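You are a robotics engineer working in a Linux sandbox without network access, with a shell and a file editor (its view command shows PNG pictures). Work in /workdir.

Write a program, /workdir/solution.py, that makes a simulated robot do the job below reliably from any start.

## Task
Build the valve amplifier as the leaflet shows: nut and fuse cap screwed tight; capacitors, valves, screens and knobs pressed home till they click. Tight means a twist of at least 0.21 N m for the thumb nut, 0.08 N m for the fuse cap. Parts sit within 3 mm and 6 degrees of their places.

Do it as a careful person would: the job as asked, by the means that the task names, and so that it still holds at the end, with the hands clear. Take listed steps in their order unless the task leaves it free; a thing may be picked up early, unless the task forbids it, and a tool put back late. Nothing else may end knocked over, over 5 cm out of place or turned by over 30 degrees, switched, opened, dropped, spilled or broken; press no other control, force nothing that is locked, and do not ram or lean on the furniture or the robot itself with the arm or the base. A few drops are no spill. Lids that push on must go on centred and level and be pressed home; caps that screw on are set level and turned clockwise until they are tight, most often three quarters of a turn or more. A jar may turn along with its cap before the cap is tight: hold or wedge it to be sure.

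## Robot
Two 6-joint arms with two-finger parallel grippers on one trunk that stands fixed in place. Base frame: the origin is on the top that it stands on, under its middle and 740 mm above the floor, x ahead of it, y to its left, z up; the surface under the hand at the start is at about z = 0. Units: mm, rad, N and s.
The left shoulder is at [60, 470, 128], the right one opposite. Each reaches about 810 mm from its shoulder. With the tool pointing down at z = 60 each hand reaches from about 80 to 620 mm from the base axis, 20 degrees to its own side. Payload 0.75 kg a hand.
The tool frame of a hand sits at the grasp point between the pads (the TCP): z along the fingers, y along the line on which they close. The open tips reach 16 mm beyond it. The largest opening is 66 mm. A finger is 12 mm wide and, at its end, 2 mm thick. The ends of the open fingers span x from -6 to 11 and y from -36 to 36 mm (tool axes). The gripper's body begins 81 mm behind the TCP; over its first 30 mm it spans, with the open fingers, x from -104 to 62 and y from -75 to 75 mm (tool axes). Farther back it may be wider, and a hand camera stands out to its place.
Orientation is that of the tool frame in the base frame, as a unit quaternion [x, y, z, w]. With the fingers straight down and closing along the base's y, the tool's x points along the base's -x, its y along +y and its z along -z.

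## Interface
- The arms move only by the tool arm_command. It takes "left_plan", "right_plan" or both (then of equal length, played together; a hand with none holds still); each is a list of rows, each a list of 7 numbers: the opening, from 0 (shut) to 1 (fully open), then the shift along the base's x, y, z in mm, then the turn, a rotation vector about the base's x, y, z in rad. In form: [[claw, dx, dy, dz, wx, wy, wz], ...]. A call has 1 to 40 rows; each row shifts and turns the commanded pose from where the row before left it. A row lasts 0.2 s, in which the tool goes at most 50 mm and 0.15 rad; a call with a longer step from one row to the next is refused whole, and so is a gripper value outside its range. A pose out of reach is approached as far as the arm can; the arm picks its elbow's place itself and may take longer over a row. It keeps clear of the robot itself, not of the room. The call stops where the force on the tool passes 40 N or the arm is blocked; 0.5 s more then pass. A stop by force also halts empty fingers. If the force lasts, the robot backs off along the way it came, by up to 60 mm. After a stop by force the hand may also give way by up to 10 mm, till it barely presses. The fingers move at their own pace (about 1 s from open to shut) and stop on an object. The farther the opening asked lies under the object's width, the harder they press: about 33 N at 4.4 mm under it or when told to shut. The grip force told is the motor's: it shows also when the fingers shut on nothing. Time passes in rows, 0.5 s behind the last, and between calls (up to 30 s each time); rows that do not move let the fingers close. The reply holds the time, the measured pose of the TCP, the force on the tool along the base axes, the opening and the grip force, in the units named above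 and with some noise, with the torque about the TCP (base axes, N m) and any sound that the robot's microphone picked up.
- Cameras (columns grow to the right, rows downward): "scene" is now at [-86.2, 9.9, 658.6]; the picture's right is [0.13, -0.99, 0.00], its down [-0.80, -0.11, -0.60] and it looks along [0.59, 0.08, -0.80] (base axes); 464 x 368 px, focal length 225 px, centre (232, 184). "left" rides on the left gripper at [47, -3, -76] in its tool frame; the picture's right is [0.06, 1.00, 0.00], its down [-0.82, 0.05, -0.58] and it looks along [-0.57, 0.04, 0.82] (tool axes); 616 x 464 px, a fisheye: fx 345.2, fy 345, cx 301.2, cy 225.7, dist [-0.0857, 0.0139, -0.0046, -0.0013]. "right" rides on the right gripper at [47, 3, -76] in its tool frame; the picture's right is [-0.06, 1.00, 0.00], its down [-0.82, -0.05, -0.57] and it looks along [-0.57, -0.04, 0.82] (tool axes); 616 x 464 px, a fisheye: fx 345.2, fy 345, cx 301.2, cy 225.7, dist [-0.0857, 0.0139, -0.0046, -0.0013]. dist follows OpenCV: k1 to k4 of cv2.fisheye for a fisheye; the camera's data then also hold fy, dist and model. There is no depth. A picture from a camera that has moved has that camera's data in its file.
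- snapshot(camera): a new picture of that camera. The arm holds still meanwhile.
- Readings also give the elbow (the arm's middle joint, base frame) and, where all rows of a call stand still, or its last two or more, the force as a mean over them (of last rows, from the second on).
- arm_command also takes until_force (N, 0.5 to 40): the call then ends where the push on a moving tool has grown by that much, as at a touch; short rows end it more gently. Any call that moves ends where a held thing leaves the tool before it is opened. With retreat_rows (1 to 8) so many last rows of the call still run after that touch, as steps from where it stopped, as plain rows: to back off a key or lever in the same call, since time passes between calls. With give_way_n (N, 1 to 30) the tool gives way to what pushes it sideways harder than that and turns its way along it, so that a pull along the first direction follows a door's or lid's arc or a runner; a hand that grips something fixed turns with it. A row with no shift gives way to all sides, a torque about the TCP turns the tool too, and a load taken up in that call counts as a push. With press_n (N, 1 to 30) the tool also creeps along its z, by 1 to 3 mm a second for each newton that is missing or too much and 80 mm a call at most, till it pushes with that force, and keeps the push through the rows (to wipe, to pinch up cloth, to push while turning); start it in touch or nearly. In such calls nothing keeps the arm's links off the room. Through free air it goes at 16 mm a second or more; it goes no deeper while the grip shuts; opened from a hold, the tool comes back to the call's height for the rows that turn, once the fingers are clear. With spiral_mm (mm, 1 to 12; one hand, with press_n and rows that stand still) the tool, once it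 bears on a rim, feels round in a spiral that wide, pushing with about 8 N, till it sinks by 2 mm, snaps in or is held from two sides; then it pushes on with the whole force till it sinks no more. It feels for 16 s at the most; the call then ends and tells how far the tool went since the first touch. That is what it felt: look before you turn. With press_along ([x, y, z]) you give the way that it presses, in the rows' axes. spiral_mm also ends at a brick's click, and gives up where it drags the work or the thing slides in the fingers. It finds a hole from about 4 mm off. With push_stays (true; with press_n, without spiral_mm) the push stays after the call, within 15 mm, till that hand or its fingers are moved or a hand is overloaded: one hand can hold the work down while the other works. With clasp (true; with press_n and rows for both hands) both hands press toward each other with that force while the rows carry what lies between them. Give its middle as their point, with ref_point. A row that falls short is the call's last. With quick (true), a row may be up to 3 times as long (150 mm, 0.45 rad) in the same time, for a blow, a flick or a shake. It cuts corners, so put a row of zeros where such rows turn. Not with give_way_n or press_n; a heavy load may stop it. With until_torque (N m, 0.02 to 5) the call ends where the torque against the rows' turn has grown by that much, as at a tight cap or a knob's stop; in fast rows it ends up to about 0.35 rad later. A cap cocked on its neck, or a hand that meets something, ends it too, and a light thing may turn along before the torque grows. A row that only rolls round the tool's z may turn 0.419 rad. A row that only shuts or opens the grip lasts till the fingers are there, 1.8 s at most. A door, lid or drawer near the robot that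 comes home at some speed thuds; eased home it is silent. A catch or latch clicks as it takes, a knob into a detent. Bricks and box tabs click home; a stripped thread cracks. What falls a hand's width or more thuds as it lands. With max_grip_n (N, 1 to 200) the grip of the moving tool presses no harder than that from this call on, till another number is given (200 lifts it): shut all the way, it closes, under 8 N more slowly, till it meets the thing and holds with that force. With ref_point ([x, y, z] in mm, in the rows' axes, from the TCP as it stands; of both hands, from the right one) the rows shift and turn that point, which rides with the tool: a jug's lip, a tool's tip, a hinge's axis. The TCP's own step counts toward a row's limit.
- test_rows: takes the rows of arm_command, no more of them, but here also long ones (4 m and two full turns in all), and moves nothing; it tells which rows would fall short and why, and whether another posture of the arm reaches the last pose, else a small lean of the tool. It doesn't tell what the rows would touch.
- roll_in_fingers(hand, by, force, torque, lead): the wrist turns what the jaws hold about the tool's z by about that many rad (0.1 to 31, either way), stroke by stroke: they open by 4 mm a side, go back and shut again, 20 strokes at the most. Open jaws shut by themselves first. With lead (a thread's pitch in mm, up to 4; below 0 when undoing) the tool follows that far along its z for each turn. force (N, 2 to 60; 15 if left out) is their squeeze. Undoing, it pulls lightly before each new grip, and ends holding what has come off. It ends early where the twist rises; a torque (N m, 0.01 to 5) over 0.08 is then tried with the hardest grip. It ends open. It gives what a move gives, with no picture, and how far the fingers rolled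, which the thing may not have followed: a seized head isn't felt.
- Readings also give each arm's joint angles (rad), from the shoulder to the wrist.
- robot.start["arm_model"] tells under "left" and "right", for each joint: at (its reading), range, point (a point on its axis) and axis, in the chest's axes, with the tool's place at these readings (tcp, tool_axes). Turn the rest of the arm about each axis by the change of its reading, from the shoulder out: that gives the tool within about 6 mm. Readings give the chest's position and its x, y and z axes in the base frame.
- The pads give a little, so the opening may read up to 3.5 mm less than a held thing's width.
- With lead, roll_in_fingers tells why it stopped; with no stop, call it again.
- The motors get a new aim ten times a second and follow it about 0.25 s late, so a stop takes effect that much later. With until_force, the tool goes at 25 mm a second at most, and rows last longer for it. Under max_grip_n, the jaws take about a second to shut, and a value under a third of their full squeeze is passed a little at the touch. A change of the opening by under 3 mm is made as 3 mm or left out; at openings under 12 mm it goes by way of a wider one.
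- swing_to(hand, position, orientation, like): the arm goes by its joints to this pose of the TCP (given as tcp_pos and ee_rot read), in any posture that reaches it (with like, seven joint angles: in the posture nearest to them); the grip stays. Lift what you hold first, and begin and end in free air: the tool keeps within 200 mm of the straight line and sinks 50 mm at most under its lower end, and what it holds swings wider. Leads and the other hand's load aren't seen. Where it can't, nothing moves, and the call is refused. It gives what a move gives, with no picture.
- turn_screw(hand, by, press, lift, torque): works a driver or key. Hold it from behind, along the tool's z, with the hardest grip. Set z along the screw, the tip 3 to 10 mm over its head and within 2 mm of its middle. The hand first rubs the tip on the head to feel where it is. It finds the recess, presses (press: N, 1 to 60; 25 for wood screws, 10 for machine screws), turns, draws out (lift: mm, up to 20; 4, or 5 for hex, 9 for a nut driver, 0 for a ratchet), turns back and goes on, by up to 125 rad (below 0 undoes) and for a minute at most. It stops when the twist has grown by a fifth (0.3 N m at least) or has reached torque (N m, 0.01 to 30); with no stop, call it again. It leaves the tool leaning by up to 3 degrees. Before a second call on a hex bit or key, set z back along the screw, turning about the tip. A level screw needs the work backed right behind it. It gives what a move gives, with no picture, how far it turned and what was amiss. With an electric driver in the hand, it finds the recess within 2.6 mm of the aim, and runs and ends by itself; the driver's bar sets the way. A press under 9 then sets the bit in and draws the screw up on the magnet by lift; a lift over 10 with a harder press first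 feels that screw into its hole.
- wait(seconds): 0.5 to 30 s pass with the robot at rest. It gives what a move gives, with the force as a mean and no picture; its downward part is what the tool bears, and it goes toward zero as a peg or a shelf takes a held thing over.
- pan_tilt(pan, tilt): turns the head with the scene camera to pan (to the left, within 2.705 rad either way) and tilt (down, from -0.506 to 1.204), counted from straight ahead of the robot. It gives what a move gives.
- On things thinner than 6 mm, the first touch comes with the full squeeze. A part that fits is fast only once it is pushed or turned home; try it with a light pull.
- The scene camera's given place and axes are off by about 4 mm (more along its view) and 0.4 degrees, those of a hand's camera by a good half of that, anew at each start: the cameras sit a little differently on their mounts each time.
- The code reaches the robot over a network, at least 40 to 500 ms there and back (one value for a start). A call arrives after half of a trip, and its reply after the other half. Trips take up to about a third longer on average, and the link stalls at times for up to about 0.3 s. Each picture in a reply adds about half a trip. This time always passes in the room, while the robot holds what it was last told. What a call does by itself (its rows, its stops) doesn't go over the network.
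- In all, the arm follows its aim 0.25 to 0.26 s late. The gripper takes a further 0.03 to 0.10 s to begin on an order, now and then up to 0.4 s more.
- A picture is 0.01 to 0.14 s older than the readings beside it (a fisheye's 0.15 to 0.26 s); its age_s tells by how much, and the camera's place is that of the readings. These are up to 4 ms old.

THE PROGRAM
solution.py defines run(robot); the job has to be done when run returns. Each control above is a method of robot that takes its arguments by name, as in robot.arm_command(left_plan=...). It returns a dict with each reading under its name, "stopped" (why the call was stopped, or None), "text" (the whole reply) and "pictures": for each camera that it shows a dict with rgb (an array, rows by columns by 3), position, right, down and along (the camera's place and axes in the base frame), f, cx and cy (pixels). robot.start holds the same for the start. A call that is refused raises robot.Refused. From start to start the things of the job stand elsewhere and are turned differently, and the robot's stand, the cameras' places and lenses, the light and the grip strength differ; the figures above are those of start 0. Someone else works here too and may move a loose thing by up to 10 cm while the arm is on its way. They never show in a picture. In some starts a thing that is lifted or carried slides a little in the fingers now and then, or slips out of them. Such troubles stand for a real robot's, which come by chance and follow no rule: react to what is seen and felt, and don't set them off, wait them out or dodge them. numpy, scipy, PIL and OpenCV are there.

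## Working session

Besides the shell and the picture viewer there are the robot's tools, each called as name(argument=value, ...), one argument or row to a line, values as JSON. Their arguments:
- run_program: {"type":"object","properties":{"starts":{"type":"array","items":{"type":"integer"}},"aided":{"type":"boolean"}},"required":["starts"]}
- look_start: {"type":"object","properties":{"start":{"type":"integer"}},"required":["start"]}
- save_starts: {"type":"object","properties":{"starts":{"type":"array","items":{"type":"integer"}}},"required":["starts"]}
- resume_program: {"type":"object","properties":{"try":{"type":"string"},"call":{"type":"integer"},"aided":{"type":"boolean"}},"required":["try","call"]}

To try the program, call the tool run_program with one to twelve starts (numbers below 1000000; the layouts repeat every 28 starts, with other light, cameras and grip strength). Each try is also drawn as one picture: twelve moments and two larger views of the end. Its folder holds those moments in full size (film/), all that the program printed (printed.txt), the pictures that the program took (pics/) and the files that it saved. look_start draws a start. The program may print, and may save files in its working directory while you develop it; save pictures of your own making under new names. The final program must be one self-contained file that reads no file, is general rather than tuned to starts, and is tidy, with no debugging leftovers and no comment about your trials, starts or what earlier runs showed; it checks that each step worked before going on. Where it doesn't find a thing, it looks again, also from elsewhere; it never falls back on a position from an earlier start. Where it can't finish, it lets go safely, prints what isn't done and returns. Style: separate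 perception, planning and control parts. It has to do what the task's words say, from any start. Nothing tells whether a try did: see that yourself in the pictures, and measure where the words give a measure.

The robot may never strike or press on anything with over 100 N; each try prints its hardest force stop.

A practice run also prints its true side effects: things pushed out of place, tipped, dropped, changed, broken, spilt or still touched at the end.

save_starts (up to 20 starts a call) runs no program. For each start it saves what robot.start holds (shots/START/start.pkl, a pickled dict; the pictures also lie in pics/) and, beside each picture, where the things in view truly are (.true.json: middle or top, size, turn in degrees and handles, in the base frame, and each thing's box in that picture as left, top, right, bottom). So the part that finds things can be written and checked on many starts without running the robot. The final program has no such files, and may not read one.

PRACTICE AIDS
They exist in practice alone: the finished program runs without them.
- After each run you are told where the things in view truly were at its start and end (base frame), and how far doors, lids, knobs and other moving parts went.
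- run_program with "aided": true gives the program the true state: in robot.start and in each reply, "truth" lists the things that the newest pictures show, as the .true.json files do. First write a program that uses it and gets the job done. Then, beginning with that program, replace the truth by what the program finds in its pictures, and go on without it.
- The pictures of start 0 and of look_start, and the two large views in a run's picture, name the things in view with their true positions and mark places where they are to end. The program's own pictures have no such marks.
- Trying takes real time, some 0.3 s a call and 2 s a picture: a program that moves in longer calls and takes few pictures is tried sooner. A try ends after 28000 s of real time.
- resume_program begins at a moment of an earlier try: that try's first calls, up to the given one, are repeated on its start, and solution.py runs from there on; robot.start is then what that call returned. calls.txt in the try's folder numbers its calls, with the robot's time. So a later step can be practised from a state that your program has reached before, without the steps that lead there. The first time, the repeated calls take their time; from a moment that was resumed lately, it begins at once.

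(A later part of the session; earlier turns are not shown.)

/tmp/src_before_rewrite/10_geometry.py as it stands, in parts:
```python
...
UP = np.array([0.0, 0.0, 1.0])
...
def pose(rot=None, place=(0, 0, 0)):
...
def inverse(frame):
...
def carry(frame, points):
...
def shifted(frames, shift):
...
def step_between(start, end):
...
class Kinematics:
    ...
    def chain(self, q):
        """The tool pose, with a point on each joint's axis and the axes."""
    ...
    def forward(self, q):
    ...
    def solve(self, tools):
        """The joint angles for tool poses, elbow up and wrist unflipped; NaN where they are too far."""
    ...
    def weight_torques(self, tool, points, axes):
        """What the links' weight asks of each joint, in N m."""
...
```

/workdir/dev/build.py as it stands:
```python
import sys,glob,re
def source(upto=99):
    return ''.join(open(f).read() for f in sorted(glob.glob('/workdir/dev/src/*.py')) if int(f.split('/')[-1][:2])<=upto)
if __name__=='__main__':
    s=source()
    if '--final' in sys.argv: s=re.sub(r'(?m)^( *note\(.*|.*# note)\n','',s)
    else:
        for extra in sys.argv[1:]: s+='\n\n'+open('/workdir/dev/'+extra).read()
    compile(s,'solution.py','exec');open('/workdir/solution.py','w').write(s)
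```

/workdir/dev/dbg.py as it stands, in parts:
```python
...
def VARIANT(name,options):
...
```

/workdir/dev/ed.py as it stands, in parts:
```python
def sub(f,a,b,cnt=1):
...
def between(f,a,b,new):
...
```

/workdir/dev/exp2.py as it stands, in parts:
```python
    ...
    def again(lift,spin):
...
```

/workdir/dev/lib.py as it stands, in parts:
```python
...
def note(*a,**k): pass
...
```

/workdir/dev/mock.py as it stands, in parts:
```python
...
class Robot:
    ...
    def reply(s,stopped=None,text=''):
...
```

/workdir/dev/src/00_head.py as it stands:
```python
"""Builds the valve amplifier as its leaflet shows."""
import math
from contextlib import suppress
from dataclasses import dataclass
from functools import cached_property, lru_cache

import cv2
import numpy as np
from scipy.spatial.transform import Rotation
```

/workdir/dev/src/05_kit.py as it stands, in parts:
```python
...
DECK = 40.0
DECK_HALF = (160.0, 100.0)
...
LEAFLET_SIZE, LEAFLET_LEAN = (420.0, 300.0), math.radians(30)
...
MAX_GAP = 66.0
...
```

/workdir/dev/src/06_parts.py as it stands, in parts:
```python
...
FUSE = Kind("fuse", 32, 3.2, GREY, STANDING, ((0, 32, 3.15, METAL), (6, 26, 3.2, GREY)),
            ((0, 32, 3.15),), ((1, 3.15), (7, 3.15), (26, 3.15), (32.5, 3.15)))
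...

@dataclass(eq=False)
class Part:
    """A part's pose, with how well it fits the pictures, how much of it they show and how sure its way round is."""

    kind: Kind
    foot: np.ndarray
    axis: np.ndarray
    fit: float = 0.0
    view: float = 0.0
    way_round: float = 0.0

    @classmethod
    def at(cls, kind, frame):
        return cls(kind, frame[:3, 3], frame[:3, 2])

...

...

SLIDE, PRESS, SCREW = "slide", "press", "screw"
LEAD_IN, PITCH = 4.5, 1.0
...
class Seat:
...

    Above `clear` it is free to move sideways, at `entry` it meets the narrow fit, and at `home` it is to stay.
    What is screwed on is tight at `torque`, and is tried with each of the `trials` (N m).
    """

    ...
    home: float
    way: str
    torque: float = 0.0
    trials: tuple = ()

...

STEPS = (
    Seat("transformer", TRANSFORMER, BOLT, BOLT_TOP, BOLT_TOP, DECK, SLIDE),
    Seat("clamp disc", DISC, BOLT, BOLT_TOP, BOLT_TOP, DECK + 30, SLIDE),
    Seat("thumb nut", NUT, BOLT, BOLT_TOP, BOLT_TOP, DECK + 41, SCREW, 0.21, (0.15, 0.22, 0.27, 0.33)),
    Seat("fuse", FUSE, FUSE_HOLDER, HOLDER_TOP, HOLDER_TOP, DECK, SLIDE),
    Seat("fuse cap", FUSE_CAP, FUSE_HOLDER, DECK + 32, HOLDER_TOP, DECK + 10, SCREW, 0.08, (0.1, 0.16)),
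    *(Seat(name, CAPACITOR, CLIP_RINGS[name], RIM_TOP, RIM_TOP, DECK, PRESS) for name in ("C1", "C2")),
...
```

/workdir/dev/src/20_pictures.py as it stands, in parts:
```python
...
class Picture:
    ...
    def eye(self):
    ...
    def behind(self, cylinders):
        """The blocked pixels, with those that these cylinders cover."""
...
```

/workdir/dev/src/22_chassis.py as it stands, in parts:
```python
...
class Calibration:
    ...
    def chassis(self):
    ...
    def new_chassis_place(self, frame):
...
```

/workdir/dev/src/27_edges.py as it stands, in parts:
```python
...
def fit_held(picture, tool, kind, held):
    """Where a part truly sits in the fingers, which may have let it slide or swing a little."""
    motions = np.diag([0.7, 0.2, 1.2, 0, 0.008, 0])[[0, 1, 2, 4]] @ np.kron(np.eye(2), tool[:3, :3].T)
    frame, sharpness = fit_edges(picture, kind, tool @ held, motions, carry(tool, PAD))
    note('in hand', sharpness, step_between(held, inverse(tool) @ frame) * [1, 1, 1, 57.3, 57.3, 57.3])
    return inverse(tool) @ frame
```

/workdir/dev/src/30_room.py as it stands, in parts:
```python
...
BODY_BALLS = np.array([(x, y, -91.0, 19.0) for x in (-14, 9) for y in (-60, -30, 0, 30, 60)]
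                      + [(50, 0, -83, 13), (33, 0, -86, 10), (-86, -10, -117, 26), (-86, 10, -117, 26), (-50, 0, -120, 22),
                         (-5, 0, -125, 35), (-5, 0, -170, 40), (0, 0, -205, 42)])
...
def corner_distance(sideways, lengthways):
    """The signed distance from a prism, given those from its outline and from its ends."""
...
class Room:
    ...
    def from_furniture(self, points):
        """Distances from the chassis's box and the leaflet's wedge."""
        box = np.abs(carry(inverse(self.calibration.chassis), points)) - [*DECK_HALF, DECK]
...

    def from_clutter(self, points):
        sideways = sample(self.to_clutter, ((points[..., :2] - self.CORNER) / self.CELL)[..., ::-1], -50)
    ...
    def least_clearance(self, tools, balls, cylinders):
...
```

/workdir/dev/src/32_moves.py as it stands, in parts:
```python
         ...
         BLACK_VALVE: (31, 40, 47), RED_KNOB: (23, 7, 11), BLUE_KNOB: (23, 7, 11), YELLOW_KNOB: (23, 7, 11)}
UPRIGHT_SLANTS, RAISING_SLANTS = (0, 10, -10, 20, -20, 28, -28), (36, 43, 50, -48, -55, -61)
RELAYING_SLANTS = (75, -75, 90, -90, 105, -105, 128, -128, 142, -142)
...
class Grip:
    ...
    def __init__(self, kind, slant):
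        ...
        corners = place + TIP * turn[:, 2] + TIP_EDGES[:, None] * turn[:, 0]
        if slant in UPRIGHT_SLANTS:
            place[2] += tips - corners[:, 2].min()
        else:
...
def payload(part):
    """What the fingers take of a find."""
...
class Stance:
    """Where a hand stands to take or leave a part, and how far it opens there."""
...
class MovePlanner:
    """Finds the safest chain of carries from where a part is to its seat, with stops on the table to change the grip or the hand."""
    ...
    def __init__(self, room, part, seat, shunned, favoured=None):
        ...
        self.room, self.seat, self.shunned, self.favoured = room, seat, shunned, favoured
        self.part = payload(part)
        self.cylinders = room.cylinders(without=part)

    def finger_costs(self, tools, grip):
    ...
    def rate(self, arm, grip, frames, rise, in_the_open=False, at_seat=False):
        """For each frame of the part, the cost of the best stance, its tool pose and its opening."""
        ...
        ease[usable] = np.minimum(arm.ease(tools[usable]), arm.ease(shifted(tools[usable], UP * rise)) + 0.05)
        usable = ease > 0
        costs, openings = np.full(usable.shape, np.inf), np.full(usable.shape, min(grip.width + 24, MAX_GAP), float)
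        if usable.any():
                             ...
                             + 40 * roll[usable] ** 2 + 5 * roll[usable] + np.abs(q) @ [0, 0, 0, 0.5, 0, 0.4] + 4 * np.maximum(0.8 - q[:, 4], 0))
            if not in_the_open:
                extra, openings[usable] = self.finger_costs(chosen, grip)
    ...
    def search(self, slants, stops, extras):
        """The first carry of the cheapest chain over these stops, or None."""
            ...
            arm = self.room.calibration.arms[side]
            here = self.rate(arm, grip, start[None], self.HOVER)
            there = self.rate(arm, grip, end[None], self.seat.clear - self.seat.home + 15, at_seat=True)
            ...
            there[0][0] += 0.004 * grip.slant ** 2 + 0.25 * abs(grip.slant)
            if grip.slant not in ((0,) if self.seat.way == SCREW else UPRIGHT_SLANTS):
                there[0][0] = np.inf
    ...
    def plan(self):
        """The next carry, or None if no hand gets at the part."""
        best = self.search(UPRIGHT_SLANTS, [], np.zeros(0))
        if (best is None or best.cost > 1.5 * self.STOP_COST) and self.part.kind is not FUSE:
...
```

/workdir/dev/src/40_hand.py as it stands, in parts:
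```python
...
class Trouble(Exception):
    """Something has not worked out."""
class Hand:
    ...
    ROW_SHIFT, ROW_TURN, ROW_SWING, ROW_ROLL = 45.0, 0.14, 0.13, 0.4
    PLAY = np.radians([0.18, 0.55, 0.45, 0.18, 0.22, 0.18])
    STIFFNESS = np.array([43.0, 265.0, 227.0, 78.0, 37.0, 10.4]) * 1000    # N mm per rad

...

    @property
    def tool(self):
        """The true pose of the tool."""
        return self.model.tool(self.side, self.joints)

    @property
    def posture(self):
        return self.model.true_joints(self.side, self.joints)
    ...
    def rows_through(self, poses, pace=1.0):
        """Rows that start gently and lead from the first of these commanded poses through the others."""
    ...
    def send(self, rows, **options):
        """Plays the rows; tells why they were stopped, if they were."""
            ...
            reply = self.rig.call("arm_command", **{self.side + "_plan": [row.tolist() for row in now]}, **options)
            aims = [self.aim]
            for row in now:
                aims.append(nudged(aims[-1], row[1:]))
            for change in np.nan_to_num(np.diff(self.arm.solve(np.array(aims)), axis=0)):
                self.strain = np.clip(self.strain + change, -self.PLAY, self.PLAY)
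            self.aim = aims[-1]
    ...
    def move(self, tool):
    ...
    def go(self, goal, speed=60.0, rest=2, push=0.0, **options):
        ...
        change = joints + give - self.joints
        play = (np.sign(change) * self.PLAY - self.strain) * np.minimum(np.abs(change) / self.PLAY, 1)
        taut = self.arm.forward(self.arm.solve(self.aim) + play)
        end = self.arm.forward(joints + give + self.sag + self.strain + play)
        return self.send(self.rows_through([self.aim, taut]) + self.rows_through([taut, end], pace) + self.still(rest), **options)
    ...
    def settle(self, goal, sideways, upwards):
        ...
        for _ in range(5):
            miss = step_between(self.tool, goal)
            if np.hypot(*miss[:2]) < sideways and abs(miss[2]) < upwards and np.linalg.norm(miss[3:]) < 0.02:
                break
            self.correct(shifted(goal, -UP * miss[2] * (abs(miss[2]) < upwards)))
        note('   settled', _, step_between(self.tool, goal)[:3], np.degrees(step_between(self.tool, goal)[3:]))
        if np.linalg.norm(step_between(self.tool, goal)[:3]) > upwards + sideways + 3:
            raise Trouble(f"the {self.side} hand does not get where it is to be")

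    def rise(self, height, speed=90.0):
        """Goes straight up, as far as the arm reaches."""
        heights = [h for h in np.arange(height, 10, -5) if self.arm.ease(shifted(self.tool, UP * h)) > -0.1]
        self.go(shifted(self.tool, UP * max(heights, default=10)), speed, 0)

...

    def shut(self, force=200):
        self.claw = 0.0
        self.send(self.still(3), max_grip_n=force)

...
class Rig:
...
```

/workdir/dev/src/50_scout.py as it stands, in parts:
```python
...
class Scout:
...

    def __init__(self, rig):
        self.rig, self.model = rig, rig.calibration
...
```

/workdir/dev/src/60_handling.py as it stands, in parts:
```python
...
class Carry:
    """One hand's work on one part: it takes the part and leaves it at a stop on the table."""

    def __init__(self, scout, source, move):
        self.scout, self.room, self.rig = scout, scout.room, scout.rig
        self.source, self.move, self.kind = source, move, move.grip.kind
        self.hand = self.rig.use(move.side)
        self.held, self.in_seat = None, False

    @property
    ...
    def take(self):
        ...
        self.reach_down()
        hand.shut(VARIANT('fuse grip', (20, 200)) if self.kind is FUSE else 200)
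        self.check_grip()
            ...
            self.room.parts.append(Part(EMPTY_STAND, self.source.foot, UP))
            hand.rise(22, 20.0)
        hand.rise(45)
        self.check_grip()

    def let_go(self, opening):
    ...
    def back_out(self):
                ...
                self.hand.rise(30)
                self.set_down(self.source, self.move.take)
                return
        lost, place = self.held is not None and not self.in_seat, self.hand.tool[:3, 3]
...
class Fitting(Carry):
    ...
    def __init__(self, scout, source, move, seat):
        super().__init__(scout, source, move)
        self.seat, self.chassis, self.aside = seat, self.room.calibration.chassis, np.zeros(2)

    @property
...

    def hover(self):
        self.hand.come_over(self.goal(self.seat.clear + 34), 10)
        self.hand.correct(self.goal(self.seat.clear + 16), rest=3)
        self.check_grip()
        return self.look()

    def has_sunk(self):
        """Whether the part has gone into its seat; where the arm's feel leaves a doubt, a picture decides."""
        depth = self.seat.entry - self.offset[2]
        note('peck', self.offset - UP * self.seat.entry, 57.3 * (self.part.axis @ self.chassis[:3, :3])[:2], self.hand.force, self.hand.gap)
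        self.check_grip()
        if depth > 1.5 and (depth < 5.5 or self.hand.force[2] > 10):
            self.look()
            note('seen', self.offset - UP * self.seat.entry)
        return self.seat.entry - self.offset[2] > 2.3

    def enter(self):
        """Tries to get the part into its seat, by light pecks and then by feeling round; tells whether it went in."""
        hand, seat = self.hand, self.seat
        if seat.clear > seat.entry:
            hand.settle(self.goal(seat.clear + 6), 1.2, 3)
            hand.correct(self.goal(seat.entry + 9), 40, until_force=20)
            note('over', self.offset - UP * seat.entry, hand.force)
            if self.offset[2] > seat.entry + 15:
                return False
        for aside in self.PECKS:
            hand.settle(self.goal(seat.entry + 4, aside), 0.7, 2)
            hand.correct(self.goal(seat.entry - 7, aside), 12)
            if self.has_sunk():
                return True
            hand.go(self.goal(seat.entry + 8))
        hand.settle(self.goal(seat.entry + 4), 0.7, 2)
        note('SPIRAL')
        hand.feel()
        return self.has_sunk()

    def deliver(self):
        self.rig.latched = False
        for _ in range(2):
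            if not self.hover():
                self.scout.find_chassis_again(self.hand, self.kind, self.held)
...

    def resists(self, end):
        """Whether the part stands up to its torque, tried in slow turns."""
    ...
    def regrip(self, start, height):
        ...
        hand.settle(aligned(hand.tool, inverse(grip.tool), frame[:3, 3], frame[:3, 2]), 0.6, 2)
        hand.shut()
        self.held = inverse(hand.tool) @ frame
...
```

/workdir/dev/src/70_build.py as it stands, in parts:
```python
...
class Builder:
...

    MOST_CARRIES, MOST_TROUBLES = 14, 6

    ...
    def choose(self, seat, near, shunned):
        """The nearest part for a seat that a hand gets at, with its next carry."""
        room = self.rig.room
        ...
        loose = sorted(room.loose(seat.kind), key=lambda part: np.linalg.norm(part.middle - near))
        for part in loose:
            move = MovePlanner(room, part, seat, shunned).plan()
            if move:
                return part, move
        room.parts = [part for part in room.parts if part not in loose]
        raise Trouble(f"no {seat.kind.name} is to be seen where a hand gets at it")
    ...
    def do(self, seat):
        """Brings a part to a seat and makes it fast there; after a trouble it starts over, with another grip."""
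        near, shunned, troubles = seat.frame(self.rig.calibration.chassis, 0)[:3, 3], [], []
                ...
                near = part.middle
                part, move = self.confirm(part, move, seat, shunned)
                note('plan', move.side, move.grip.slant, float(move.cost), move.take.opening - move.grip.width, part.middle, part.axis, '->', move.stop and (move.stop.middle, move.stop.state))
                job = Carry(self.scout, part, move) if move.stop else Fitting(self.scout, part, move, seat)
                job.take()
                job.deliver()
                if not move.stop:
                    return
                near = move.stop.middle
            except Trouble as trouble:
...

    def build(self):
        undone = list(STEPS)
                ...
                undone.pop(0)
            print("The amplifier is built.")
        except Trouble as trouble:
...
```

```bash
cd /workdir/dev; cat > t82.py <<'E'
import glob,re,collections
out=collections.defaultdict(list)
for f in sorted(glob.glob('/workdir/runs/019*/notes.txt')):
    step=None;cur=[]
    for l in list(open(f))+['=====x']:
        if '=====' in l:
            if cur: out[re.sub(r' ?[VC]\d','',step) or {'V1':'red','V5':'black','V6':'black','C1':'cap','C2':'cap'}.get(step,'green')].append(f.split('/')[-2][-3:]+':'+' '.join(cur))
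            step=l.split('=====')[1].strip();cur=[]
        if 's] push ' in l:
            A=[list(map(float,a.split())) for a in re.findall(r'\[([-0-9. e+]+)\]',l)]
            cur.append('%s:%.1f,%.0f/%.0f'%(l.split('push')[1].split()[0],A[0][2],(A[0][0]**2+A[0][1]**2)**.5,A[1][2]))
        if 'snap' in l: cur.append('SNAP')
        if 'ON TOP' in l: cur.append('TOP')
for k,v in out.items(): print(k,' | '.join(v));print()
E
python3 t82.py; grep -v track /workdir/runs/022_start308/notes.txt | cut -c1-200 | head -30
```

```text
cap 308:8:1.5,0/12 14:1.3,0/17 SNAP 20:0.5,1/19 | 308:8:2.0,0/1 14:1.8,1/11 20:1.3,2/18 TOP 14:1.9,3/18 20:1.9,4/26 26:1.9,4/28 31:2.3,4/3 36:2.7,6/4 | 309:8:0.5,0/10 14:0.3,0/18 SNAP 20:-0.6,1/22 | 309:8:1.5,1/5 14:1.3,0/12 SNAP 20:0.2,0/15 | 310:8:1.9,0/16 SNAP 14:0.8,0/14 | 310:8:1.8,0/10 14:1.3,0/12 SNAP 20:0.4,0/21 | 316:8:1.7,0/8 14:1.6,1/15 SNAP 20:1.0,0/20 | 316:8:1.9,0/12 14:1.7,1/18 SNAP 20:0.2,1/24 | 317:8:1.9,0/12 14:1.8,0/15 SNAP 20:0.6,1/19 | 317:8:-0.9,1/6 SNAP 14:-1.9,0/17 | 318:8:1.2,0/10 14:1.2,0/16 SNAP 20:0.2,0/19 | 318:8:1.1,0/13 14:1.1,0/19 SNAP 20:0.5,0/23 | 319:8:2.0,0/15 SNAP 14:0.9,0/18 | 319:8:1.6,0/8 14:1.2,1/18 SNAP 20:-0.3,1/22

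green 309:8:2.1,1/12 14:1.9,1/15 20:1.8,1/20 SNAP 26:1.1,1/32 | 309:8:2.0,1/13 14:2.1,1/17 SNAP 20:1.0,1/23 | 309:8:3.3,1/13 14:3.2,1/19 SNAP 20:2.2,1/23 | 310:8:-3.0,0/13 14:-3.2,0/18 SNAP 20:-4.4,0/25 | 310:8:4.9,0/0 14:-1.7,2/11 20:-1.8,1/23 SNAP 26:-3.1,1/31 | 310:8:3.1,1/9 14:3.0,1/19 SNAP 20:2.2,1/23 | 316:8:-2.1,0/12 14:-2.2,0/20 SNAP 20:-3.1,0/26 | 316:8:-2.0,1/5 14:-2.4,1/16 20:-2.8,1/22 SNAP 26:-3.5,1/28 | 316:8:1.2,0/12 14:1.2,0/18 SNAP 20:0.3,0/21 | 317:8:-2.7,0/4 14:-2.9,0/19 SNAP 20:-4.1,0/23 | 317:8:0.9,0/12 14:0.8,0/17 20:0.7,1/22 SNAP 26:-0.1,0/27 | 317:8:0.0,0/14 14:-0.1,0/19 20:-0.2,0/23 SNAP 26:-1.2,0/28 | 318:8:0.5,0/14 14:0.4,0/19 20:0.4,0/23 SNAP 26:-0.2,1/31 | 318:8:1.7,0/12 14:1.7,0/17 SNAP 20:0.6,1/21 | 319:8:-2.3,0/6 14:-2.5,0/17 20:-2.6,0/23 SNAP 26:-3.6,0/28 | 319:8:-1.9,1/2 14:-2.3,1/17 SNAP 20:-3.2,1/25 | 319:8:-1.7,0/16 14:-1.8,0/18 SNAP 20:-2.7,0/26

screen 309:8:0.7,1/16 SNAP 14:-0.6,1/19 | 309:8:2.8,1/11 14:1.8,2/16 TOP 14:2.4,1/17 SNAP 20:1.6,1/22 | 309:8:2.4,0/14 SNAP 14:1.3,1/19 | 310:8:0.8,0/9 14:0.8,1/18 TOP 14:0.9,0/17 20:0.9,1/24 26:0.7,0/30 31:1.0,1/2 36:1.5,2/2 | 316:8:1.8,0/11 14:1.8,1/19 TOP 14:1.8,2/16 SNAP 20:1.2,1/27 | 316:8:2.5,0/13 14:1.7,1/18 TOP SNAP 14:1.8,1/18 | 316:8:1.9,1/12 SNAP 14:0.8,1/21 | 317:8:0.1,0/8 14:0.1,0/21 TOP 14:1.5,1/21 20:1.4,1/28 26:1.4,1/25 31:1.5,1/3 36:1.2,1/31 | 319:8:2.2,0/16 14:1.6,1/19 TOP SNAP 14:1.5,0/17 | 319:8:1.6,0/14 14:1.4,0/20 TOP 14:1.8,1/18 20:1.7,1/24 26:1.7,1/31 31:1.8,1/38 36:1.7,1/1

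red 309:8:-1.0,0/13 14:-1.2,0/20 SNAP 20:-2.0,0/25 | 316:8:0.5,0/11 14:0.4,0/19 20:0.5,0/24 SNAP 26:-0.8,0/33

black 309:8:1.1,0/14 14:0.9,1/18 SNAP 20:-0.3,1/22 | 309:8:-1.0,0/5 14:-1.1,0/18 SNAP 20:-2.3,0/17 | 316:8:1.0,1/17 14:0.7,0/19 SNAP 20:-0.3,1/26 | 316:8:-1.2,0/10 14:-1.4,0/19 SNAP 20:-2.5,0/21

GAIN 309:8:1.5,0/4 14:-0.8,0/12 20:-1.0,0/19 SNAP | 316:8:-0.7,0/9 14:-0.7,0/13 20:-4.5,4/16 TOP 14:0.5,5/13 20:-0.2,6/20 26:-0.5,6/25 31:-0.3,7/5 SNAP 36:-18.6,20/23

TONE 309:8:-0.7,1/9 SNAP 14:-1.9,1/19

LEVEL 309:8:-0.5,1/4 14:-0.8,1/18 20:-0.9,1/20 SNAP

[2 927s] [{'name': 'blue capacitor', 'centre': [410.0, 5.0, 64.0], 'size': [30.0, 30.0, 46.0], 'yaw': -87.0, 'tilt': 0, 'foot_top_z': [41.0, 87.0]}]
[2 927s] TRUTH open False [([410.0, 5.0, 64.0], 0, [41.0, 87.0], -87.0)] [-4.8  6.7 -2.3] 
[2 927s] ===  press
[4 930s]    settled 1 [0.6 0.1 0.8] [ 0.2 -0.2  0.2]
[6 935s] press 14 [ 2.  -1.2  2.1] [ 1.8 -4.  16.3]
[7 935s] TRUTH pressed False [([411.0, 4.0, 64.0], 3, [40.0, 88.0], -86.0)] [ 1.8 -4.  16.3] 
[8 939s]     heard: snap
[8 939s] press 22 [ 1.7 -0.3  1.4] [-4.4  4.  25. ]
[9 939s] TRUTH pressed True [([410.0, 4.0, 63.0], 2, [39.0, 87.0], -86.0)] [-4.4  4.  25. ] 
[10 941s] END True
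```

```bash
cd /workdir/dev; cp -r src src_019; cat ed.py; cat > e1.py <<'E'
from ed import *
# ---- parts
f='src/06_parts.py';s=open(f).read()
a=s.index('@dataclass(eq=False)\nclass Part');b=s.index('SLIDE, PRESS, SCREW =')
part=s[a:b].rstrip('\n')+'\n';s=s[:a]+s[b:]+'\n\n'+part
open(f,'w').write(s)
sub(f,'''    """A part's pose, with how well it fits the pictures, how much of it they show and how sure its way round is."""
''','''    """A part's pose, with how well it fits the pictures, how much of it they show and how sure its way round is.

    One that stands loose in a seat knows that seat.
    """
''')
sub(f,'''    way_round: float = 0.0

    @classmethod''','''    way_round: float = 0.0
    seat: Seat = None

    @classmethod''')
sub(f,'''    What is screwed on is tight at `torque`, and is tried with each of the `trials` (N m).''',
'''    It is surely in once it is `sunk` mm below the entry. What is screwed on is tight at `torque`, and is tried with
    each of the `trials` (N m).''')
sub(f,'''    way: str
    torque''','''    way: str
    sunk: float = 4.2
    torque''')
sub(f,'SCREW, 0.21,','SCREW, 2.8, 0.21,')
sub(f,'SCREW, 0.08,','SCREW, 1.4, 0.08,')
# ---- in-hand fit
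f='src/27_edges.py'
sub(f,'''    """Where a part truly sits in the fingers, which may have let it slide or swing a little."""
    motions = np.diag([0.7, 0.2, 1.2, 0, 0.008, 0])[[0, 1, 2, 4]] @ np.kron(np.eye(2), tool[:3, :3].T)''',
'''    """Where a part truly sits in the fingers, which may have let it slide or swing a little.

    Glass and the fuse's bright ends show faint edges, which tell little of how deep they sit.
    """
    across, along = (0.5, 0.3) if kind.upright else (0.5, 0.6) if kind is FUSE else (0.7, 1.2)
    motions = np.diag([across, 0.2, along, 0, 0.008, 0])[[0, 1, 2, 4]] @ np.kron(np.eye(2), tool[:3, :3].T)''')
# ---- room
f='src/30_room.py'
between(f,'''        """Distances from the chassis's box and the leaflet's wedge."""''','''    def from_clutter''','''        """Distances from the chassis's box and from the leaflet: a leaning board on a base, propped up from behind."""
        box = np.abs(carry(inverse(self.calibration.chassis), points)) - [*DECK_HALF, DECK]
        x, y, z = np.moveaxis(carry(inverse(self.leaflet), points), -1, 0)
        before, over = z * math.sin(LEAFLET_LEAN) - x * math.cos(LEAFLET_LEAN), z - LEAFLET_SIZE[1] * math.cos(LEAFLET_LEAN)
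        beside, wedge = np.abs(y) - LEAFLET_SIZE[0] / 2, np.maximum(before, over)
        return np.min([corner_distance(corner_distance(box[..., 0], box[..., 1]), box[..., 2]),
                       corner_distance(beside, np.maximum(wedge, np.minimum(-before - 12, z - 8))),
                       corner_distance(beside + 35, wedge)], 0)

''')
# ---- planner
f='src/32_moves.py'
sub(f,'''UPRIGHT_SLANTS, RAISING_SLANTS = (0, 10, -10, 20, -20, 28, -28), (36, 43, 50, -48, -55, -61)''',
'''UPRIGHT_SLANTS, REACHING_SLANTS = (0, 10, -10, 20, -20, 28, -28), (35, 42)
RAISING_SLANTS = (36, 43, 50, -48, -55, -61)''')
sub(f,'''        if slant in UPRIGHT_SLANTS:
            place[2]''','''        if slant in UPRIGHT_SLANTS + REACHING_SLANTS:
            place[2]''')
sub(f,'''        self.part = payload(part)
        self.cylinders''','''        self.part = payload(part)
        self.fitting_slants = (0,) if seat.way == SCREW else UPRIGHT_SLANTS + REACHING_SLANTS * (seat.kind is FUSE)
        self.cylinders''')
between(f,'''        usable = ease > 0
''','''            if not in_the_open:''','''        usable = ease > (0 if in_the_open else -0.1)
        costs, openings = np.full(usable.shape, np.inf), np.full(usable.shape, min(grip.width + 24, MAX_GAP), float)
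        if usable.any():
            q, chosen, ease, roll = arm.solve(tools[usable]), tools[usable], ease[usable], roll[usable]
            body = self.room.least_clearance(chosen, BODY_BALLS, self.cylinders)
            costs[usable] = (np.where(body > 1, 0.04 * np.maximum(22 - body, 0) ** 2 + 8 * np.maximum(7 - body, 0), np.inf)
                             + 25 * np.maximum(0.25 - ease, 0) + 300 * np.maximum(-ease, 0) + 40 * roll ** 2 + 5 * roll
                             + np.abs(q) @ [0, 0, 0, 0.5, 0, 0.4] + 4 * np.maximum(0.8 - q[:, 4], 0))
''')
sub(f,'''            if grip.slant not in ((0,) if self.seat.way == SCREW else UPRIGHT_SLANTS):''','''            if grip.slant not in self.fitting_slants:''')
sub(f,'''            here = self.rate(arm, grip, start[None], self.HOVER)''','''            here = self.rate(arm, grip, start[None], self.HOVER + 15 * bool(self.part.seat))''')
sub(f,'''        best = self.search(UPRIGHT_SLANTS, [], np.zeros(0))''','''        best = self.search(self.fitting_slants, [], np.zeros(0))''')
open(f,'a').write('''
    def refuge(self, move):
        """A free place on the table where the part can be stood with the grip of this carry, and the stance there."""
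        stops, extras = self.stops(90, False)
        frames = np.array([stop.frame for stop in stops]).reshape(-1, 4, 4)
        costs, tools, openings = self.rate(self.room.calibration.arms[move.side], move.grip, frames, self.HOVER, True)
        if not np.isfinite(costs).any():
            return self.part, move.take
        best = (costs + extras).argmin()
        return stops[best], Stance(tools[best], openings[best])
''')
# ---- hand
f='src/40_hand.py'
sub(f,'''    PLAY = np.radians([0.18, 0.55, 0.45, 0.18, 0.22, 0.18])
''','''    PLAY, PLAY_PER_LOAD = np.radians([0.12, 0.28, 0.33, 0.13, 0.15, 0.18]), np.radians([0, 0.08, 0, 0, 0, 0])
''')
sub(f,'''    @property
    def parking(self):''','''    @property
    def play(self):
        """How far friction makes each joint lag behind its command; the shoulder lags the more, the more it bears."""
        return self.PLAY + self.PLAY_PER_LOAD * np.abs(self.arm.weight_torques(*self.arm.chain(self.joints)))

    @property
    def parking(self):''')
sub(f,'''            aims = [self.aim]
            for row in now:''','''            aims, play = [self.aim], self.play
            for row in now:''')
sub(f,'np.clip(self.strain + change, -self.PLAY, self.PLAY)','np.clip(self.strain + change, -play, play)')
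sub(f,'''        play = (np.sign(change) * self.PLAY - self.strain) * np.minimum(np.abs(change) / self.PLAY, 1)
        taut = self.arm.forward(self.arm.solve(self.aim) + play)
        end = self.arm.forward(joints + give + self.sag + self.strain + play)''','''        slack = (np.sign(change) * self.play - self.strain) * np.minimum(np.abs(change) / self.play, 1)
        taut = self.arm.forward(self.arm.solve(self.aim) + slack)
        end = self.arm.forward(joints + give + self.sag + self.strain + slack)''')
sub(f,'''        if np.linalg.norm(step_between(self.tool, goal)[:3]) > upwards + sideways + 3:
            raise Trouble(f"the {self.side} hand does not get where it is to be")
''','''        miss = step_between(self.tool, goal)
        if np.hypot(*miss[:2]) > sideways + 4 or abs(miss[2]) > upwards + 12:
            raise Trouble(f"the {self.side} hand does not get where it is to be")

    def make_up(self, goal, speed):
        """Goes on down, in short steps, by what the arm has fallen short of a goal, unless it bears on something."""
        for _ in range(4):
            short = self.tool[2, 3] - goal[2, 3]
            if short < 1.5 or self.force[2] > 7:
                break
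            self.go(shifted(goal, UP * max(short - 4, 0)), speed, sag=np.nan_to_num(self.arm.solve(self.aim) - self.joints - self.strain))
''')
E
grep -n "PLAY" src/*.py mock.py
```

```text
def sub(f,a,b,cnt=1):
    s=open('/workdir/dev/src/'+f).read();assert a in s,(f,a);open('/workdir/dev/src/'+f,'w').write(s.replace(a,b,cnt))
def between(f,a,b,new):
    s=open('/workdir/dev/src/'+f).read();i=s.index(a);j=s.index(b,i) if b else len(s);open('/workdir/dev/src/'+f,'w').write(s[:i]+new+s[j:])
src/40_hand.py:15:    PLAY = np.radians([0.18, 0.55, 0.45, 0.18, 0.22, 0.18])
src/40_hand.py:88:                self.strain = np.clip(self.strain + change, -self.PLAY, self.PLAY)
src/40_hand.py:116:        play = (np.sign(change) * self.PLAY - self.strain) * np.minimum(np.abs(change) / self.PLAY, 1)
mock.py:28:                s.q[h]=np.clip(s.q[h],q-Hand.PLAY,q+Hand.PLAY);s.gap[h]=r[0]*66 if r[0] else s.width-1
```

```bash
cd /workdir/dev; python3 - <<'E'
s=open('e1.py').read()
s=s.replace("f='src/","f='").replace("open(f)","open('src/'+f)").replace("open(f,","open('src/'+f,")
s=s.replace("""            self.go(shifted(goal, UP * max(short - 4, 0)), speed, sag=np.nan_to_num(self.arm.solve(self.aim) - self.joints - self.strain))
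""","""            self.send(self.rows_down(min(short, 4), speed) + self.still(2))
""")
s+='''
sub(f,"""    def still(self, count):""","""    def rows_down(self, depth, speed):
        return self.rows_through([self.aim, shifted(self.aim, -UP * depth)], speed / 5 / self.ROW_SHIFT)

    def still(self, count):""")
sub(f,"""        self.send(self.rows_through([self.aim, shifted(self.aim, -UP * depth)], 3 / self.ROW_SHIFT), until_force=7.0)""",
"""        self.send(self.rows_down(depth, 15), until_force=7.0)""")
between(f,"    def feel(self):","    def roll_to",\'\'\'    def bear_down(self, force, rows, **options):
        """Lets the robot keep up a push straight down for so many rows."""
        down = self.read_pose[:3, :3] @ self.tool[:3, :3].T @ -UP
        self.send(self.still(rows), press_n=force, press_along=down.tolist(), **options)

\'\'\')
sub(f,"""        if "left the tool" in reply["text"]:""","""        if "left the tool" in reply["text"] and not self.rig.latched:""")
sub('50_scout.py',"""            if share > 0.6:
                self.model.new_chassis_place(picture""","""            if share > (0.45 if slid else 0.6):
                self.model.new_chassis_place(picture""")
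'''
open('e1.py','w').write(s)
E
python3 e1.py && cat > e2.py <<'E'
from ed import *
f='60_handling.py'
sub(f,'''    """One hand's work on one part: it takes the part and leaves it at a stop on the table."""

    def __init__(self, scout, source, move):
        self.scout, self.room, self.rig = scout, scout.room, scout.rig
        self.source, self.move, self.kind = source, move, move.grip.kind
        self.hand = self.rig.use(move.side)
        self.held, self.in_seat = None, False
''','''    """One hand's work on a part that is meant for a seat: it takes the part and leaves it at a stop on the table."""

    def __init__(self, scout, source, move, seat):
        self.scout, self.room, self.rig = scout, scout.room, scout.rig
        self.source, self.move, self.seat, self.kind = source, move, seat, seat.kind
        self.hand = self.rig.use(move.side)
        self.held, self.in_seat, self.rig.latched = None, False, False
''')
sub(f,'''        hand.shut(VARIANT('fuse grip', (20, 200)) if self.kind is FUSE else 200)''','''        hand.shut()''')
sub(f,'''            hand.rise(22, 20.0)
        hand.rise(45)''','''            hand.rise(22, 20.0)
        elif self.source.seat:
            hand.rise(self.source.seat.clear - self.source.seat.home + 8, 25.0)
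        hand.rise(45)''')
sub(f,'''                self.set_down(self.source, self.move.take)
                return''','''                if self.source.seat:
                    self.set_down(*MovePlanner(self.room, self.source, self.seat, []).refuge(self.move))
                else:
                    self.set_down(self.source, self.move.take)
                return''')
sub(f,'''        super().__init__(scout, source, move)
        self.seat, self.chassis, self.aside = seat, self.room.calibration.chassis, np.zeros(2)
''','''        super().__init__(scout, source, move, seat)
        self.chassis, self.aside = self.room.calibration.chassis, np.zeros(2)
''')
between(f,'    def hover(self):','    def resists(','''    def hover(self):
        """Brings the part over its seat and looks; tells whether the chassis was made out."""
        hand, clear = self.hand, self.seat.clear
        height = max((h for h in (34, 28) if hand.arm.ease(self.goal(clear + h)) > -0.1), default=22)
        hand.come_over(self.goal(clear + height), 10)
        hand.correct(self.goal(clear + 16), rest=3)
        self.check_grip()
        return self.look()

    def has_sunk(self):
        """Whether the part has gone into its seat; where the arm's feel leaves a doubt, a picture decides."""
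        depth = self.seat.entry - self.offset[2]
        note('peck', self.offset - UP * self.seat.entry, 57.3 * (self.part.axis @ self.chassis[:3, :3])[:2], self.hand.force, self.hand.gap)
        self.check_grip()
        if depth > self.seat.sunk / 2 and (depth < 5.5 or self.hand.force[2] > 7):
            self.look()
            note('seen', self.offset - UP * self.seat.entry)
        return self.seat.entry - self.offset[2] > self.seat.sunk and np.hypot(*self.offset[:2]) < 4

    def back_off(self):
        """Lifts the part off the rim and looks again. If it met the rim early, it sits that much lower in the fingers."""
        early = self.offset[2] - self.seat.entry
        if early > 1.5 and self.hand.force[2] > 7:
            self.held = self.held @ pose(None, -UP * min(early, 8))
        self.hand.go(self.goal(self.seat.entry + 8), rest=3)
        self.look()

    def enter(self):
        """Tries to get the part into its seat, by light pecks and then by feeling round; tells whether it went in."""
        hand, seat = self.hand, self.seat
        if seat.clear > seat.entry:
            hand.settle(self.goal(seat.clear + 6), 1.2, 3)
            hand.correct(self.goal(seat.entry + 9), 40, until_force=20)
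            note('over', self.offset - UP * seat.entry, hand.force)
            if self.offset[2] > seat.entry + 18:
                return False
        for aside in self.PECKS:
            hand.settle(self.goal(seat.entry + 4, aside), 0.7, 2)
            hand.correct(self.goal(seat.entry - 4.5, aside), 12)
            note('first', self.offset - UP * seat.entry, hand.force)
            hand.make_up(self.goal(seat.entry - 7.5), 12)
            if self.has_sunk():
                return True
            self.back_off()
        hand.settle(self.goal(seat.entry + 4), 0.7, 2)
        note('SPIRAL')
        hand.bear_down(9, 5, spiral_mm=4)
        return self.has_sunk()

    def slides_down(self):
        """Lowers the part that has gone into its seat as far as it slides; tells whether that is all the way."""
        hand, seat = self.hand, self.seat
        for push in (0, 6):
            hand.go(self.goal(seat.home - 2), 25, push=push)
            hand.make_up(self.goal(seat.home + 1), 25)
            note('down', self.offset - UP * seat.home, hand.force, hand.gap)
            if self.offset[2] < seat.home + 4.5:
                return True
        return False

    def insert(self):
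        for _ in range(3):
            self.aside = np.zeros(2)
            if not self.hover():
                self.scout.find_chassis_again(self.hand, self.kind, self.held)
                self.chassis = self.room.calibration.chassis
                self.hover()
            if self.enter():
                self.aside = self.offset[:2]
                if self.seat.way == SCREW or self.slides_down():
                    return
            self.hand.go(self.goal(self.seat.clear + 8), 30, 0)
            self.hand.rise(17)
        raise Trouble(f"the {self.kind.name} does not go into its place")

    def deliver(self):
        """Puts the part in its seat and makes it fast; one that does not click is booked as standing loose there."""
        self.insert()
        self.in_seat = True
        if self.seat.way == SCREW:
            self.screw_tight()
        elif self.seat.way == SLIDE:
            self.let_go(self.move.leave.opening)
        elif not self.press_home():
            frame = self.seat.frame(self.chassis, self.seat.home)
            self.room.parts.append(Part(self.kind, frame[:3, 3], frame[:3, 2], seat=self.seat))
            return
        self.hand.send(self.hand.still(2))  # note
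        note('picture', self.hand.look() and 'after')
        self.room.filled.append(self.seat)

    def push(self, place, forces):
        """Pushes straight down at a tool pose, harder and harder, till the part snaps in or the fingers slide; then eases off."""
        hand, heights = self.hand, []

        def level():
            return shifted(place, UP * (hand.tool[2, 3] - place[2, 3]))

        for force in forces:
            if self.rig.latched or hand.force[2] > 29 or (heights and heights[-1] < min(heights[0], place[2, 3] + 1) - 2.5):
                break
            hand.go(level(), 25, 3, force)
            heights.append(hand.tool[2, 3])
            note('push', force, step_between(place, hand.tool)[:3], hand.force, hand.gap)
        hand.go(level())

    def press_on_top(self, stance, steady):
        """Presses on the part's top with the tips of the fingers: by the joints' give, or with a steady force."""
        hand, seat = self.hand, self.seat
        top = carry(seat.frame(self.chassis, seat.home + self.kind.height), [*self.aside, 0])
        on_top = pose(stance[:3, :3], top - stance[:3, :3] @ self.TIP_MIDDLE)
        hand.open_to(max(self.kind.radius, 12))
        hand.settle(shifted(on_top, 10 * UP), 1, 3)
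        hand.correct(shifted(on_top, -2 * UP), 15)
        note('down', step_between(on_top, hand.tool)[:3], hand.force, hand.gap)
        if steady:
            hand.bear_down(24, 12)
            note('steady', step_between(on_top, hand.tool)[:3], hand.force)
        else:
            self.push(on_top, (14, 20, 26))

    def press_home(self):
        """Presses with the part in the fingers as hard as they hold it, then if need be on its top; tells whether it clicked."""
        home = self.goal(self.seat.home)
        with suppress(Trouble):
            self.push(home, (8, 14, 20, 26))
        self.let_go(self.move.leave.opening)
        for steady in (False, True):
            if not self.rig.latched:
                note('ON TOP')
                with suppress(Trouble):
                    self.press_on_top(home, steady)
                self.hand.rise(30)
        return self.rig.latched

''')
f='70_build.py'
between(f,'    MOST_CARRIES','    def __init__','''    MOST_CARRIES, MOST_TROUBLES, SPARE_FITTINGS = 14, 6, 3

''')
sub(f,'''        """The nearest part for a seat that a hand gets at, with its next carry."""''',
'''        """The part for a seat with its next carry: one that stands loose in a seat, or else the nearest that a hand gets at."""''')
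sub(f,'''        for part in loose:
            move''','''        for part in [part for part in loose if part.seat] or loose:
            move''')
sub(f,'''        room.parts = [part for part in room.parts if part not in loose]''','''        room.parts = [part for part in room.parts if part.seat or part not in loose]''')
sub(f,'''        """Brings a part to a seat and makes it fast there; after a trouble it starts over, with another grip."""''',
'''        """Brings a part to a seat and tells whether it got fast there; after a trouble it starts over, with another grip."""''')
sub(f,'''                part, move = self.confirm(part, move, seat, shunned)
''','''                if not part.seat:
                    part, move = self.confirm(part, move, seat, shunned)
''')
sub(f,'''                job = Carry(self.scout, part, move) if move.stop else Fitting(self.scout, part, move, seat)''','''                job = (Carry if move.stop else Fitting)(self.scout, part, move, seat)''')
sub(f,'''                if not move.stop:
                    return
''','''                if not move.stop:
                    return seat in self.rig.room.filled
''')
between(f,'    def build(self):','''            print("The amp''','''    def fill_one(self, seats):
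        """Fills one of these seats of one kind and tells which: a part that does not click in one is moved on to the next."""
        for seat in islice(cycle(seats), len(seats) + self.SPARE_FITTINGS):
            note('=====', seat.name)
            if self.do(seat):
                return seat
        raise Trouble(f"the {seats[0].kind.name} does not click home")

    def build(self):
        undone = list(STEPS)
        try:
            self.scout.survey()
            note('stock', len(self.rig.room.parts))
            while undone:
                undone.remove(self.fill_one([seat for seat in undone if seat.kind is undone[0].kind]))
''')
sub('00_head.py','lru_cache\n','lru_cache\nfrom itertools import cycle, islice\n')
sub('40_hand.py','''    def shut(self, force=200):
        self.claw = 0.0
        self.send(self.still(3), max_grip_n=force)''','''    def shut(self):
        self.claw = 0.0
        self.send(self.still(3))''')
E
python3 e2.py; cat mock.py; grep -h "variant" ../runs/019*/notes.txt; grep -n "max_grip" src_019/*.py
```

```text
"""Dry run of solution.py on a kinematic mock, to catch Python errors."""
import sys,os,pickle,random
src=open('/workdir/solution.py').read();exec(compile(src,'solution.py','exec'))
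sys.path.insert(0,'/workdir/dev');from tools import load
run_name=sys.argv[1];D=load(run_name);os.makedirs('/tmp/mock',exist_ok=True);os.chdir('/tmp/mock');open('notes.txt','w')
class Robot:
    class Refused(Exception): pass
    def __init__(s):
        s.start=pickle.load(open('/workdir/shots/%d/start.pkl'%(int(run_name.split('start')[1])%28),'rb'));s.t=0;s.arms={h:Kinematics(h) for h in SIDES}
        s.q={h:np.array(s.start[h+'_joint angles'])[[0,1,3,4,5,6]] for h in SIDES};s.aim={h:s.arms[h].forward(s.q[h]) for h in SIDES};s.gap={h:66. for h in SIDES};s.width=20;s.turned=0
    def reply(s,stopped=None,text=''):
        r=dict(t=s.t,stopped=stopped,text=text,pictures=s.start['pictures'])
        for h in SIDES: r.update({h+'_joint angles':np.insert(s.q[h],2,0).round(3),h+'_tcp_pos':s.arms[h].forward(s.q[h])[:3,3],h+'_ft_force':[0,0,0],h+'_moment':[0,0,0],h+'_finger_gap':s.gap[h]})
        return r
    def snapshot(s,camera): s.t+=.4;return s.reply()
    def pan_tilt(s,pan,tilt): return s.reply()
    def wait(s,seconds): return s.reply()
    def arm_command(s,left_plan=None,right_plan=None,**o):
        text='';s.t+=.8
        for h,pl in (('left',left_plan),('right',right_plan)):
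            if pl is None: continue
            assert 1<=len(pl)<=40
            for i,r in enumerate(pl):
                r=np.array(r);assert np.isfinite(r).all() and 0<=r[0]<=1 and np.linalg.norm(r[1:4])<=50
                w=np.linalg.norm(r[4:]);assert w<=.15 or (w<=.419 and not r[1:4].any() and np.linalg.norm(np.cross(unit(r[4:]),s.aim[h][:3,2]))<.01),r
                s.aim[h]=nudged(s.aim[h],r[1:]);s.t+=.2;q=s.arms[h].solve(s.aim[h])
                if np.isnan(q).any() or (q<Kinematics.LOW).any() or (q>Kinematics.HIGH).any(): print('out of reach',h,q);text='out of reach';continue
                s.q[h]=np.clip(s.q[h],q-Hand.PLAY,q+Hand.PLAY);s.gap[h]=r[0]*66 if r[0] else s.width-1
                if o.get('until_force',99)<10 and i==4: return s.reply('force',"on the row's line")
                if 'until_torque' in o:
                    s.turned+=w
                    if s.turned>30: s.aim[h]=s.arms[h].forward(s.q[h]);return s.reply('the torque grew','')
            if text or 'press_n' in o: s.aim[h]=s.arms[h].forward(s.q[h])
        return s.reply(None,text)|({'heard':'snap'} if random.random()<.3 else {})
robot=Robot();KINDS={k.name:k for k in KIT}
def survey(self):
    self.model.__dict__.update({k:v for k,v in D['cal'].items() if k!='arms'});room=self.room=self.rig.room=Room(self.model,D['leaflet'])
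    for hand in self.rig.hands.values(): hand.move(hand.parking)
    room.parts=[Part(KINDS[n],f,a,fit,1,1) for n,f,a,fit,w in pickle.load(open(f'/workdir/dev/stock_{run_name}.pkl','rb'))]
    for e in D['log']:
        if 'joints' in e:
            P=Picture(e['data']);P.taken=e['side'],e['joints'],e['gap'];self.rig.place(P);room.bare|=bare_cells(P,room.cells)
    room.update_clutter();spots=room.cells[::4,::4].reshape(-1,3)+UP*10;self.spots=spots[room.in_work_area(spots)]
    for side,hand in self.rig.hands.items(): self.set_up_camera(hand)
Scout.survey=survey
def refit(picture,part,doubt,rays=500):
    if part.state!=UPSIDE_DOWN: robot.width=HOLDS[payload(part).kind][0];robot.turned=0
    return Part(part.kind,part.foot,part.axis,.8 if part.state!=UPSIDE_DOWN else 0,1,1)
def track_chassis(picture,camera,*a): return camera,np.eye(6)*100,1.0
def fit_edges(picture,kind,frame,*a): return frame,1.0
def seen_close(picture,part): return refit(picture,part,8)
if os.path.exists('/workdir/dev/mock_more.py'): exec(open('/workdir/dev/mock_more.py').read())
run(robot);print('t',robot.t)
[215 478s] variant fuse grip 20
[219 464s] variant fuse grip 200
[229 475s] variant fuse grip 20
[206 500s] variant fuse grip 20
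[201 442s] variant fuse grip 20
[211 500s] variant fuse grip 20
[239 561s] variant fuse grip 20
[259 597s] variant fuse grip 20
[208 464s] variant fuse grip 200
[209 449s] variant fuse grip 20
[211 489s] variant fuse grip 200
src_019/40_hand.py:165:        self.send(self.still(3), max_grip_n=force)
```

```bash
cd /workdir/dev; python3 build.py dbg.py; export OMP_NUM_THREADS=1; (timeout 500 python3 mock.py 009_start9 2>&1 | tail -5; grep -c . /tmp/mock/notes.txt; grep "=====\|TROUBLE\|GIVEN" /tmp/mock/notes.txt | tr '\n' ' ') & cat t68.py; cat lib.py | head -40; wait
```

```text
from lib import *
KINDS={k.name:k for k in (*KIT,FUSE,EMPTY_STAND)}
def state(run,call):
    D,C,room,pics=session(run);snap=[x for x in D['log'][:call] if 'parts' in x][-1]
    room.bare=D['bare'];room.parts=[Part(KINDS[n],f,a,way_round=1.0) for n,f,a in snap['parts']];room.filled=[s for s in STEPS if s.name in snap['filled']]
    room.update_clutter();return D,C,room,pics
if __name__=='__main__':
  for run,call,kind in (('019_start313',222,FUSE_CAP),('019_start318',488,GREEN_VALVE)):
    D,C,room,pics=state(run,call);part=room.loose(kind)[0];seat=STEPS[len(room.filled)]
    print(run,part.middle,part.axis,C.chassis[:2,3],room.leaflet[:2,3],room.leaflet[:2,0],'true at start',[c for k,c in true_parts(int(run[-3:])) if k is kind])
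    print('furn',room.from_furniture(part.middle[None]),'clutter',room.from_clutter(part.middle[None]),[(p.kind.name,p.middle) for p in room.parts if p is not part and np.linalg.norm(p.middle-part.middle)<90])
    P=MovePlanner(room,part,seat,[])
    for side in SIDES:
        arm=C.arms[side]
        for slant in UPRIGHT_SLANTS+RAISING_SLANTS+RELAYING_SLANTS:
            grip=Grip(kind,slant);tools=part.frame@SPINS@grip.tool
            roll=np.abs(tools[...,2,1]);us=(tools[...,2,2]<(-0.55 if slant>0 else -0.45))&(roll<0.51)
            if not us.any(): continue
            tools=tools[us];ease=np.minimum(arm.ease(tools),arm.ease(shifted(tools,UP*50))+0.05)
            if ease.max()<-0.3: continue
            ok=ease>0
            th,tb=room.clearances(tools,BODY_BALLS,P.cylinders);body=np.minimum(th.min(-1),tb.min(-1));fc=P.finger_costs(tools,grip)[0]
            c=P.rate(arm,grip,part.frame[None],50)[0]
            there=P.rate(arm,grip,seat.frame(C.chassis,seat.home)[None],seat.clear-seat.home+15,at_seat=True)[0]
            print(side,slant,'ease %.2f'%ease.max(),ok.sum(),'body',body[ok].max() if ok.any() else body.max(),'fing',fc[ok].min() if ok.any() else '',c,'seat',there)
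import build,pickle,json,time,sys
exec(compile(build.source(),'lib_src','exec'))
def note(*a,**k): pass
_Picture=Picture
def Picture(data,place=None,balance=1.0):
    p=_Picture(data,balance)
    if place is not None: p.place=place
    return p
from tools import sheet,load,snaps
np.set_printoptions(precision=2,suppress=True,linewidth=170)
def truth(s):
    seen={}
    for c in ['scene','left','right']:
        for t in json.load(open(f'/workdir/shots/{s%28}/pics/000_{c}.true.json'))['things']: seen[(t['name'],tuple(t['centre']))]=t
    return list(seen.values())
def given(d):
    u,_,vt=np.linalg.svd(np.array([d['right'],d['down'],d['along']]).T);return pose(u@vt,d['position'])
def session(run):
    D=load(run);C=Calibration();C.__dict__.update({k:v for k,v in D['cal'].items() if k!='arms'})
    room=Room(C,D['leaflet']);pics=[]
    for i,e in enumerate(D['log']):
        if 'joints' in e:
            T=C.tool(e['side'],e['joints']);P=Picture(e['data'],T@C.mount(e['side']),e.get('balance',1.0));P.block_fingers(T,e['gap']);P.taken=e['side'],e['joints'],e['gap'];P.tag=e['tag'];P.index=i+1;P.tool=T;pics.append(P)
    return D,C,room,pics
RUNS=['008_start0','008_start12','008_start25']+['009_start%d'%s for s in (1,15,22,9,18,23,27,2,19,7)]
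NAMES={'ring transformer':TRANSFORMER,'clamp disc':DISC,'fuse':FUSE_STAND,'thumb nut':NUT,'blue capacitor':CAPACITOR,'red rectifier valve':RED_VALVE,'large black valve':BLACK_VALVE,'small green valve':GREEN_VALVE,'valve screen':SCREEN,'red knob':RED_KNOB,'blue knob':BLUE_KNOB,'yellow knob':YELLOW_KNOB,'fuse cap':FUSE_CAP}
def true_parts(s): return [(NAMES[t['name']],np.array(t['centre'],float)) for t in truth(s) if t['name'] in NAMES]
The amplifier is built.
t 1298.600000000079
567
[2 5s] ===== transformer [21 37s] ===== clamp disc [40 66s] ===== thumb nut [127 237s] ===== fuse [147 277s] ===== fuse cap [226 446s] ===== C1 [260 514s] ===== C2 [293 572s] ===== V2 [325 634s] ===== V3 [374 722s] ===== V4 [406 780s] ===== screen V2 [442 848s] ===== screen V3 [487 933s] ===== screen V4 [523 1003s] ===== V1 [555 1065s] ===== V5 [587 1126s] ===== V6 [619 1186s] ===== GAIN [640 1223s] ===== TONE [661 1260s] ===== LEVEL 
```

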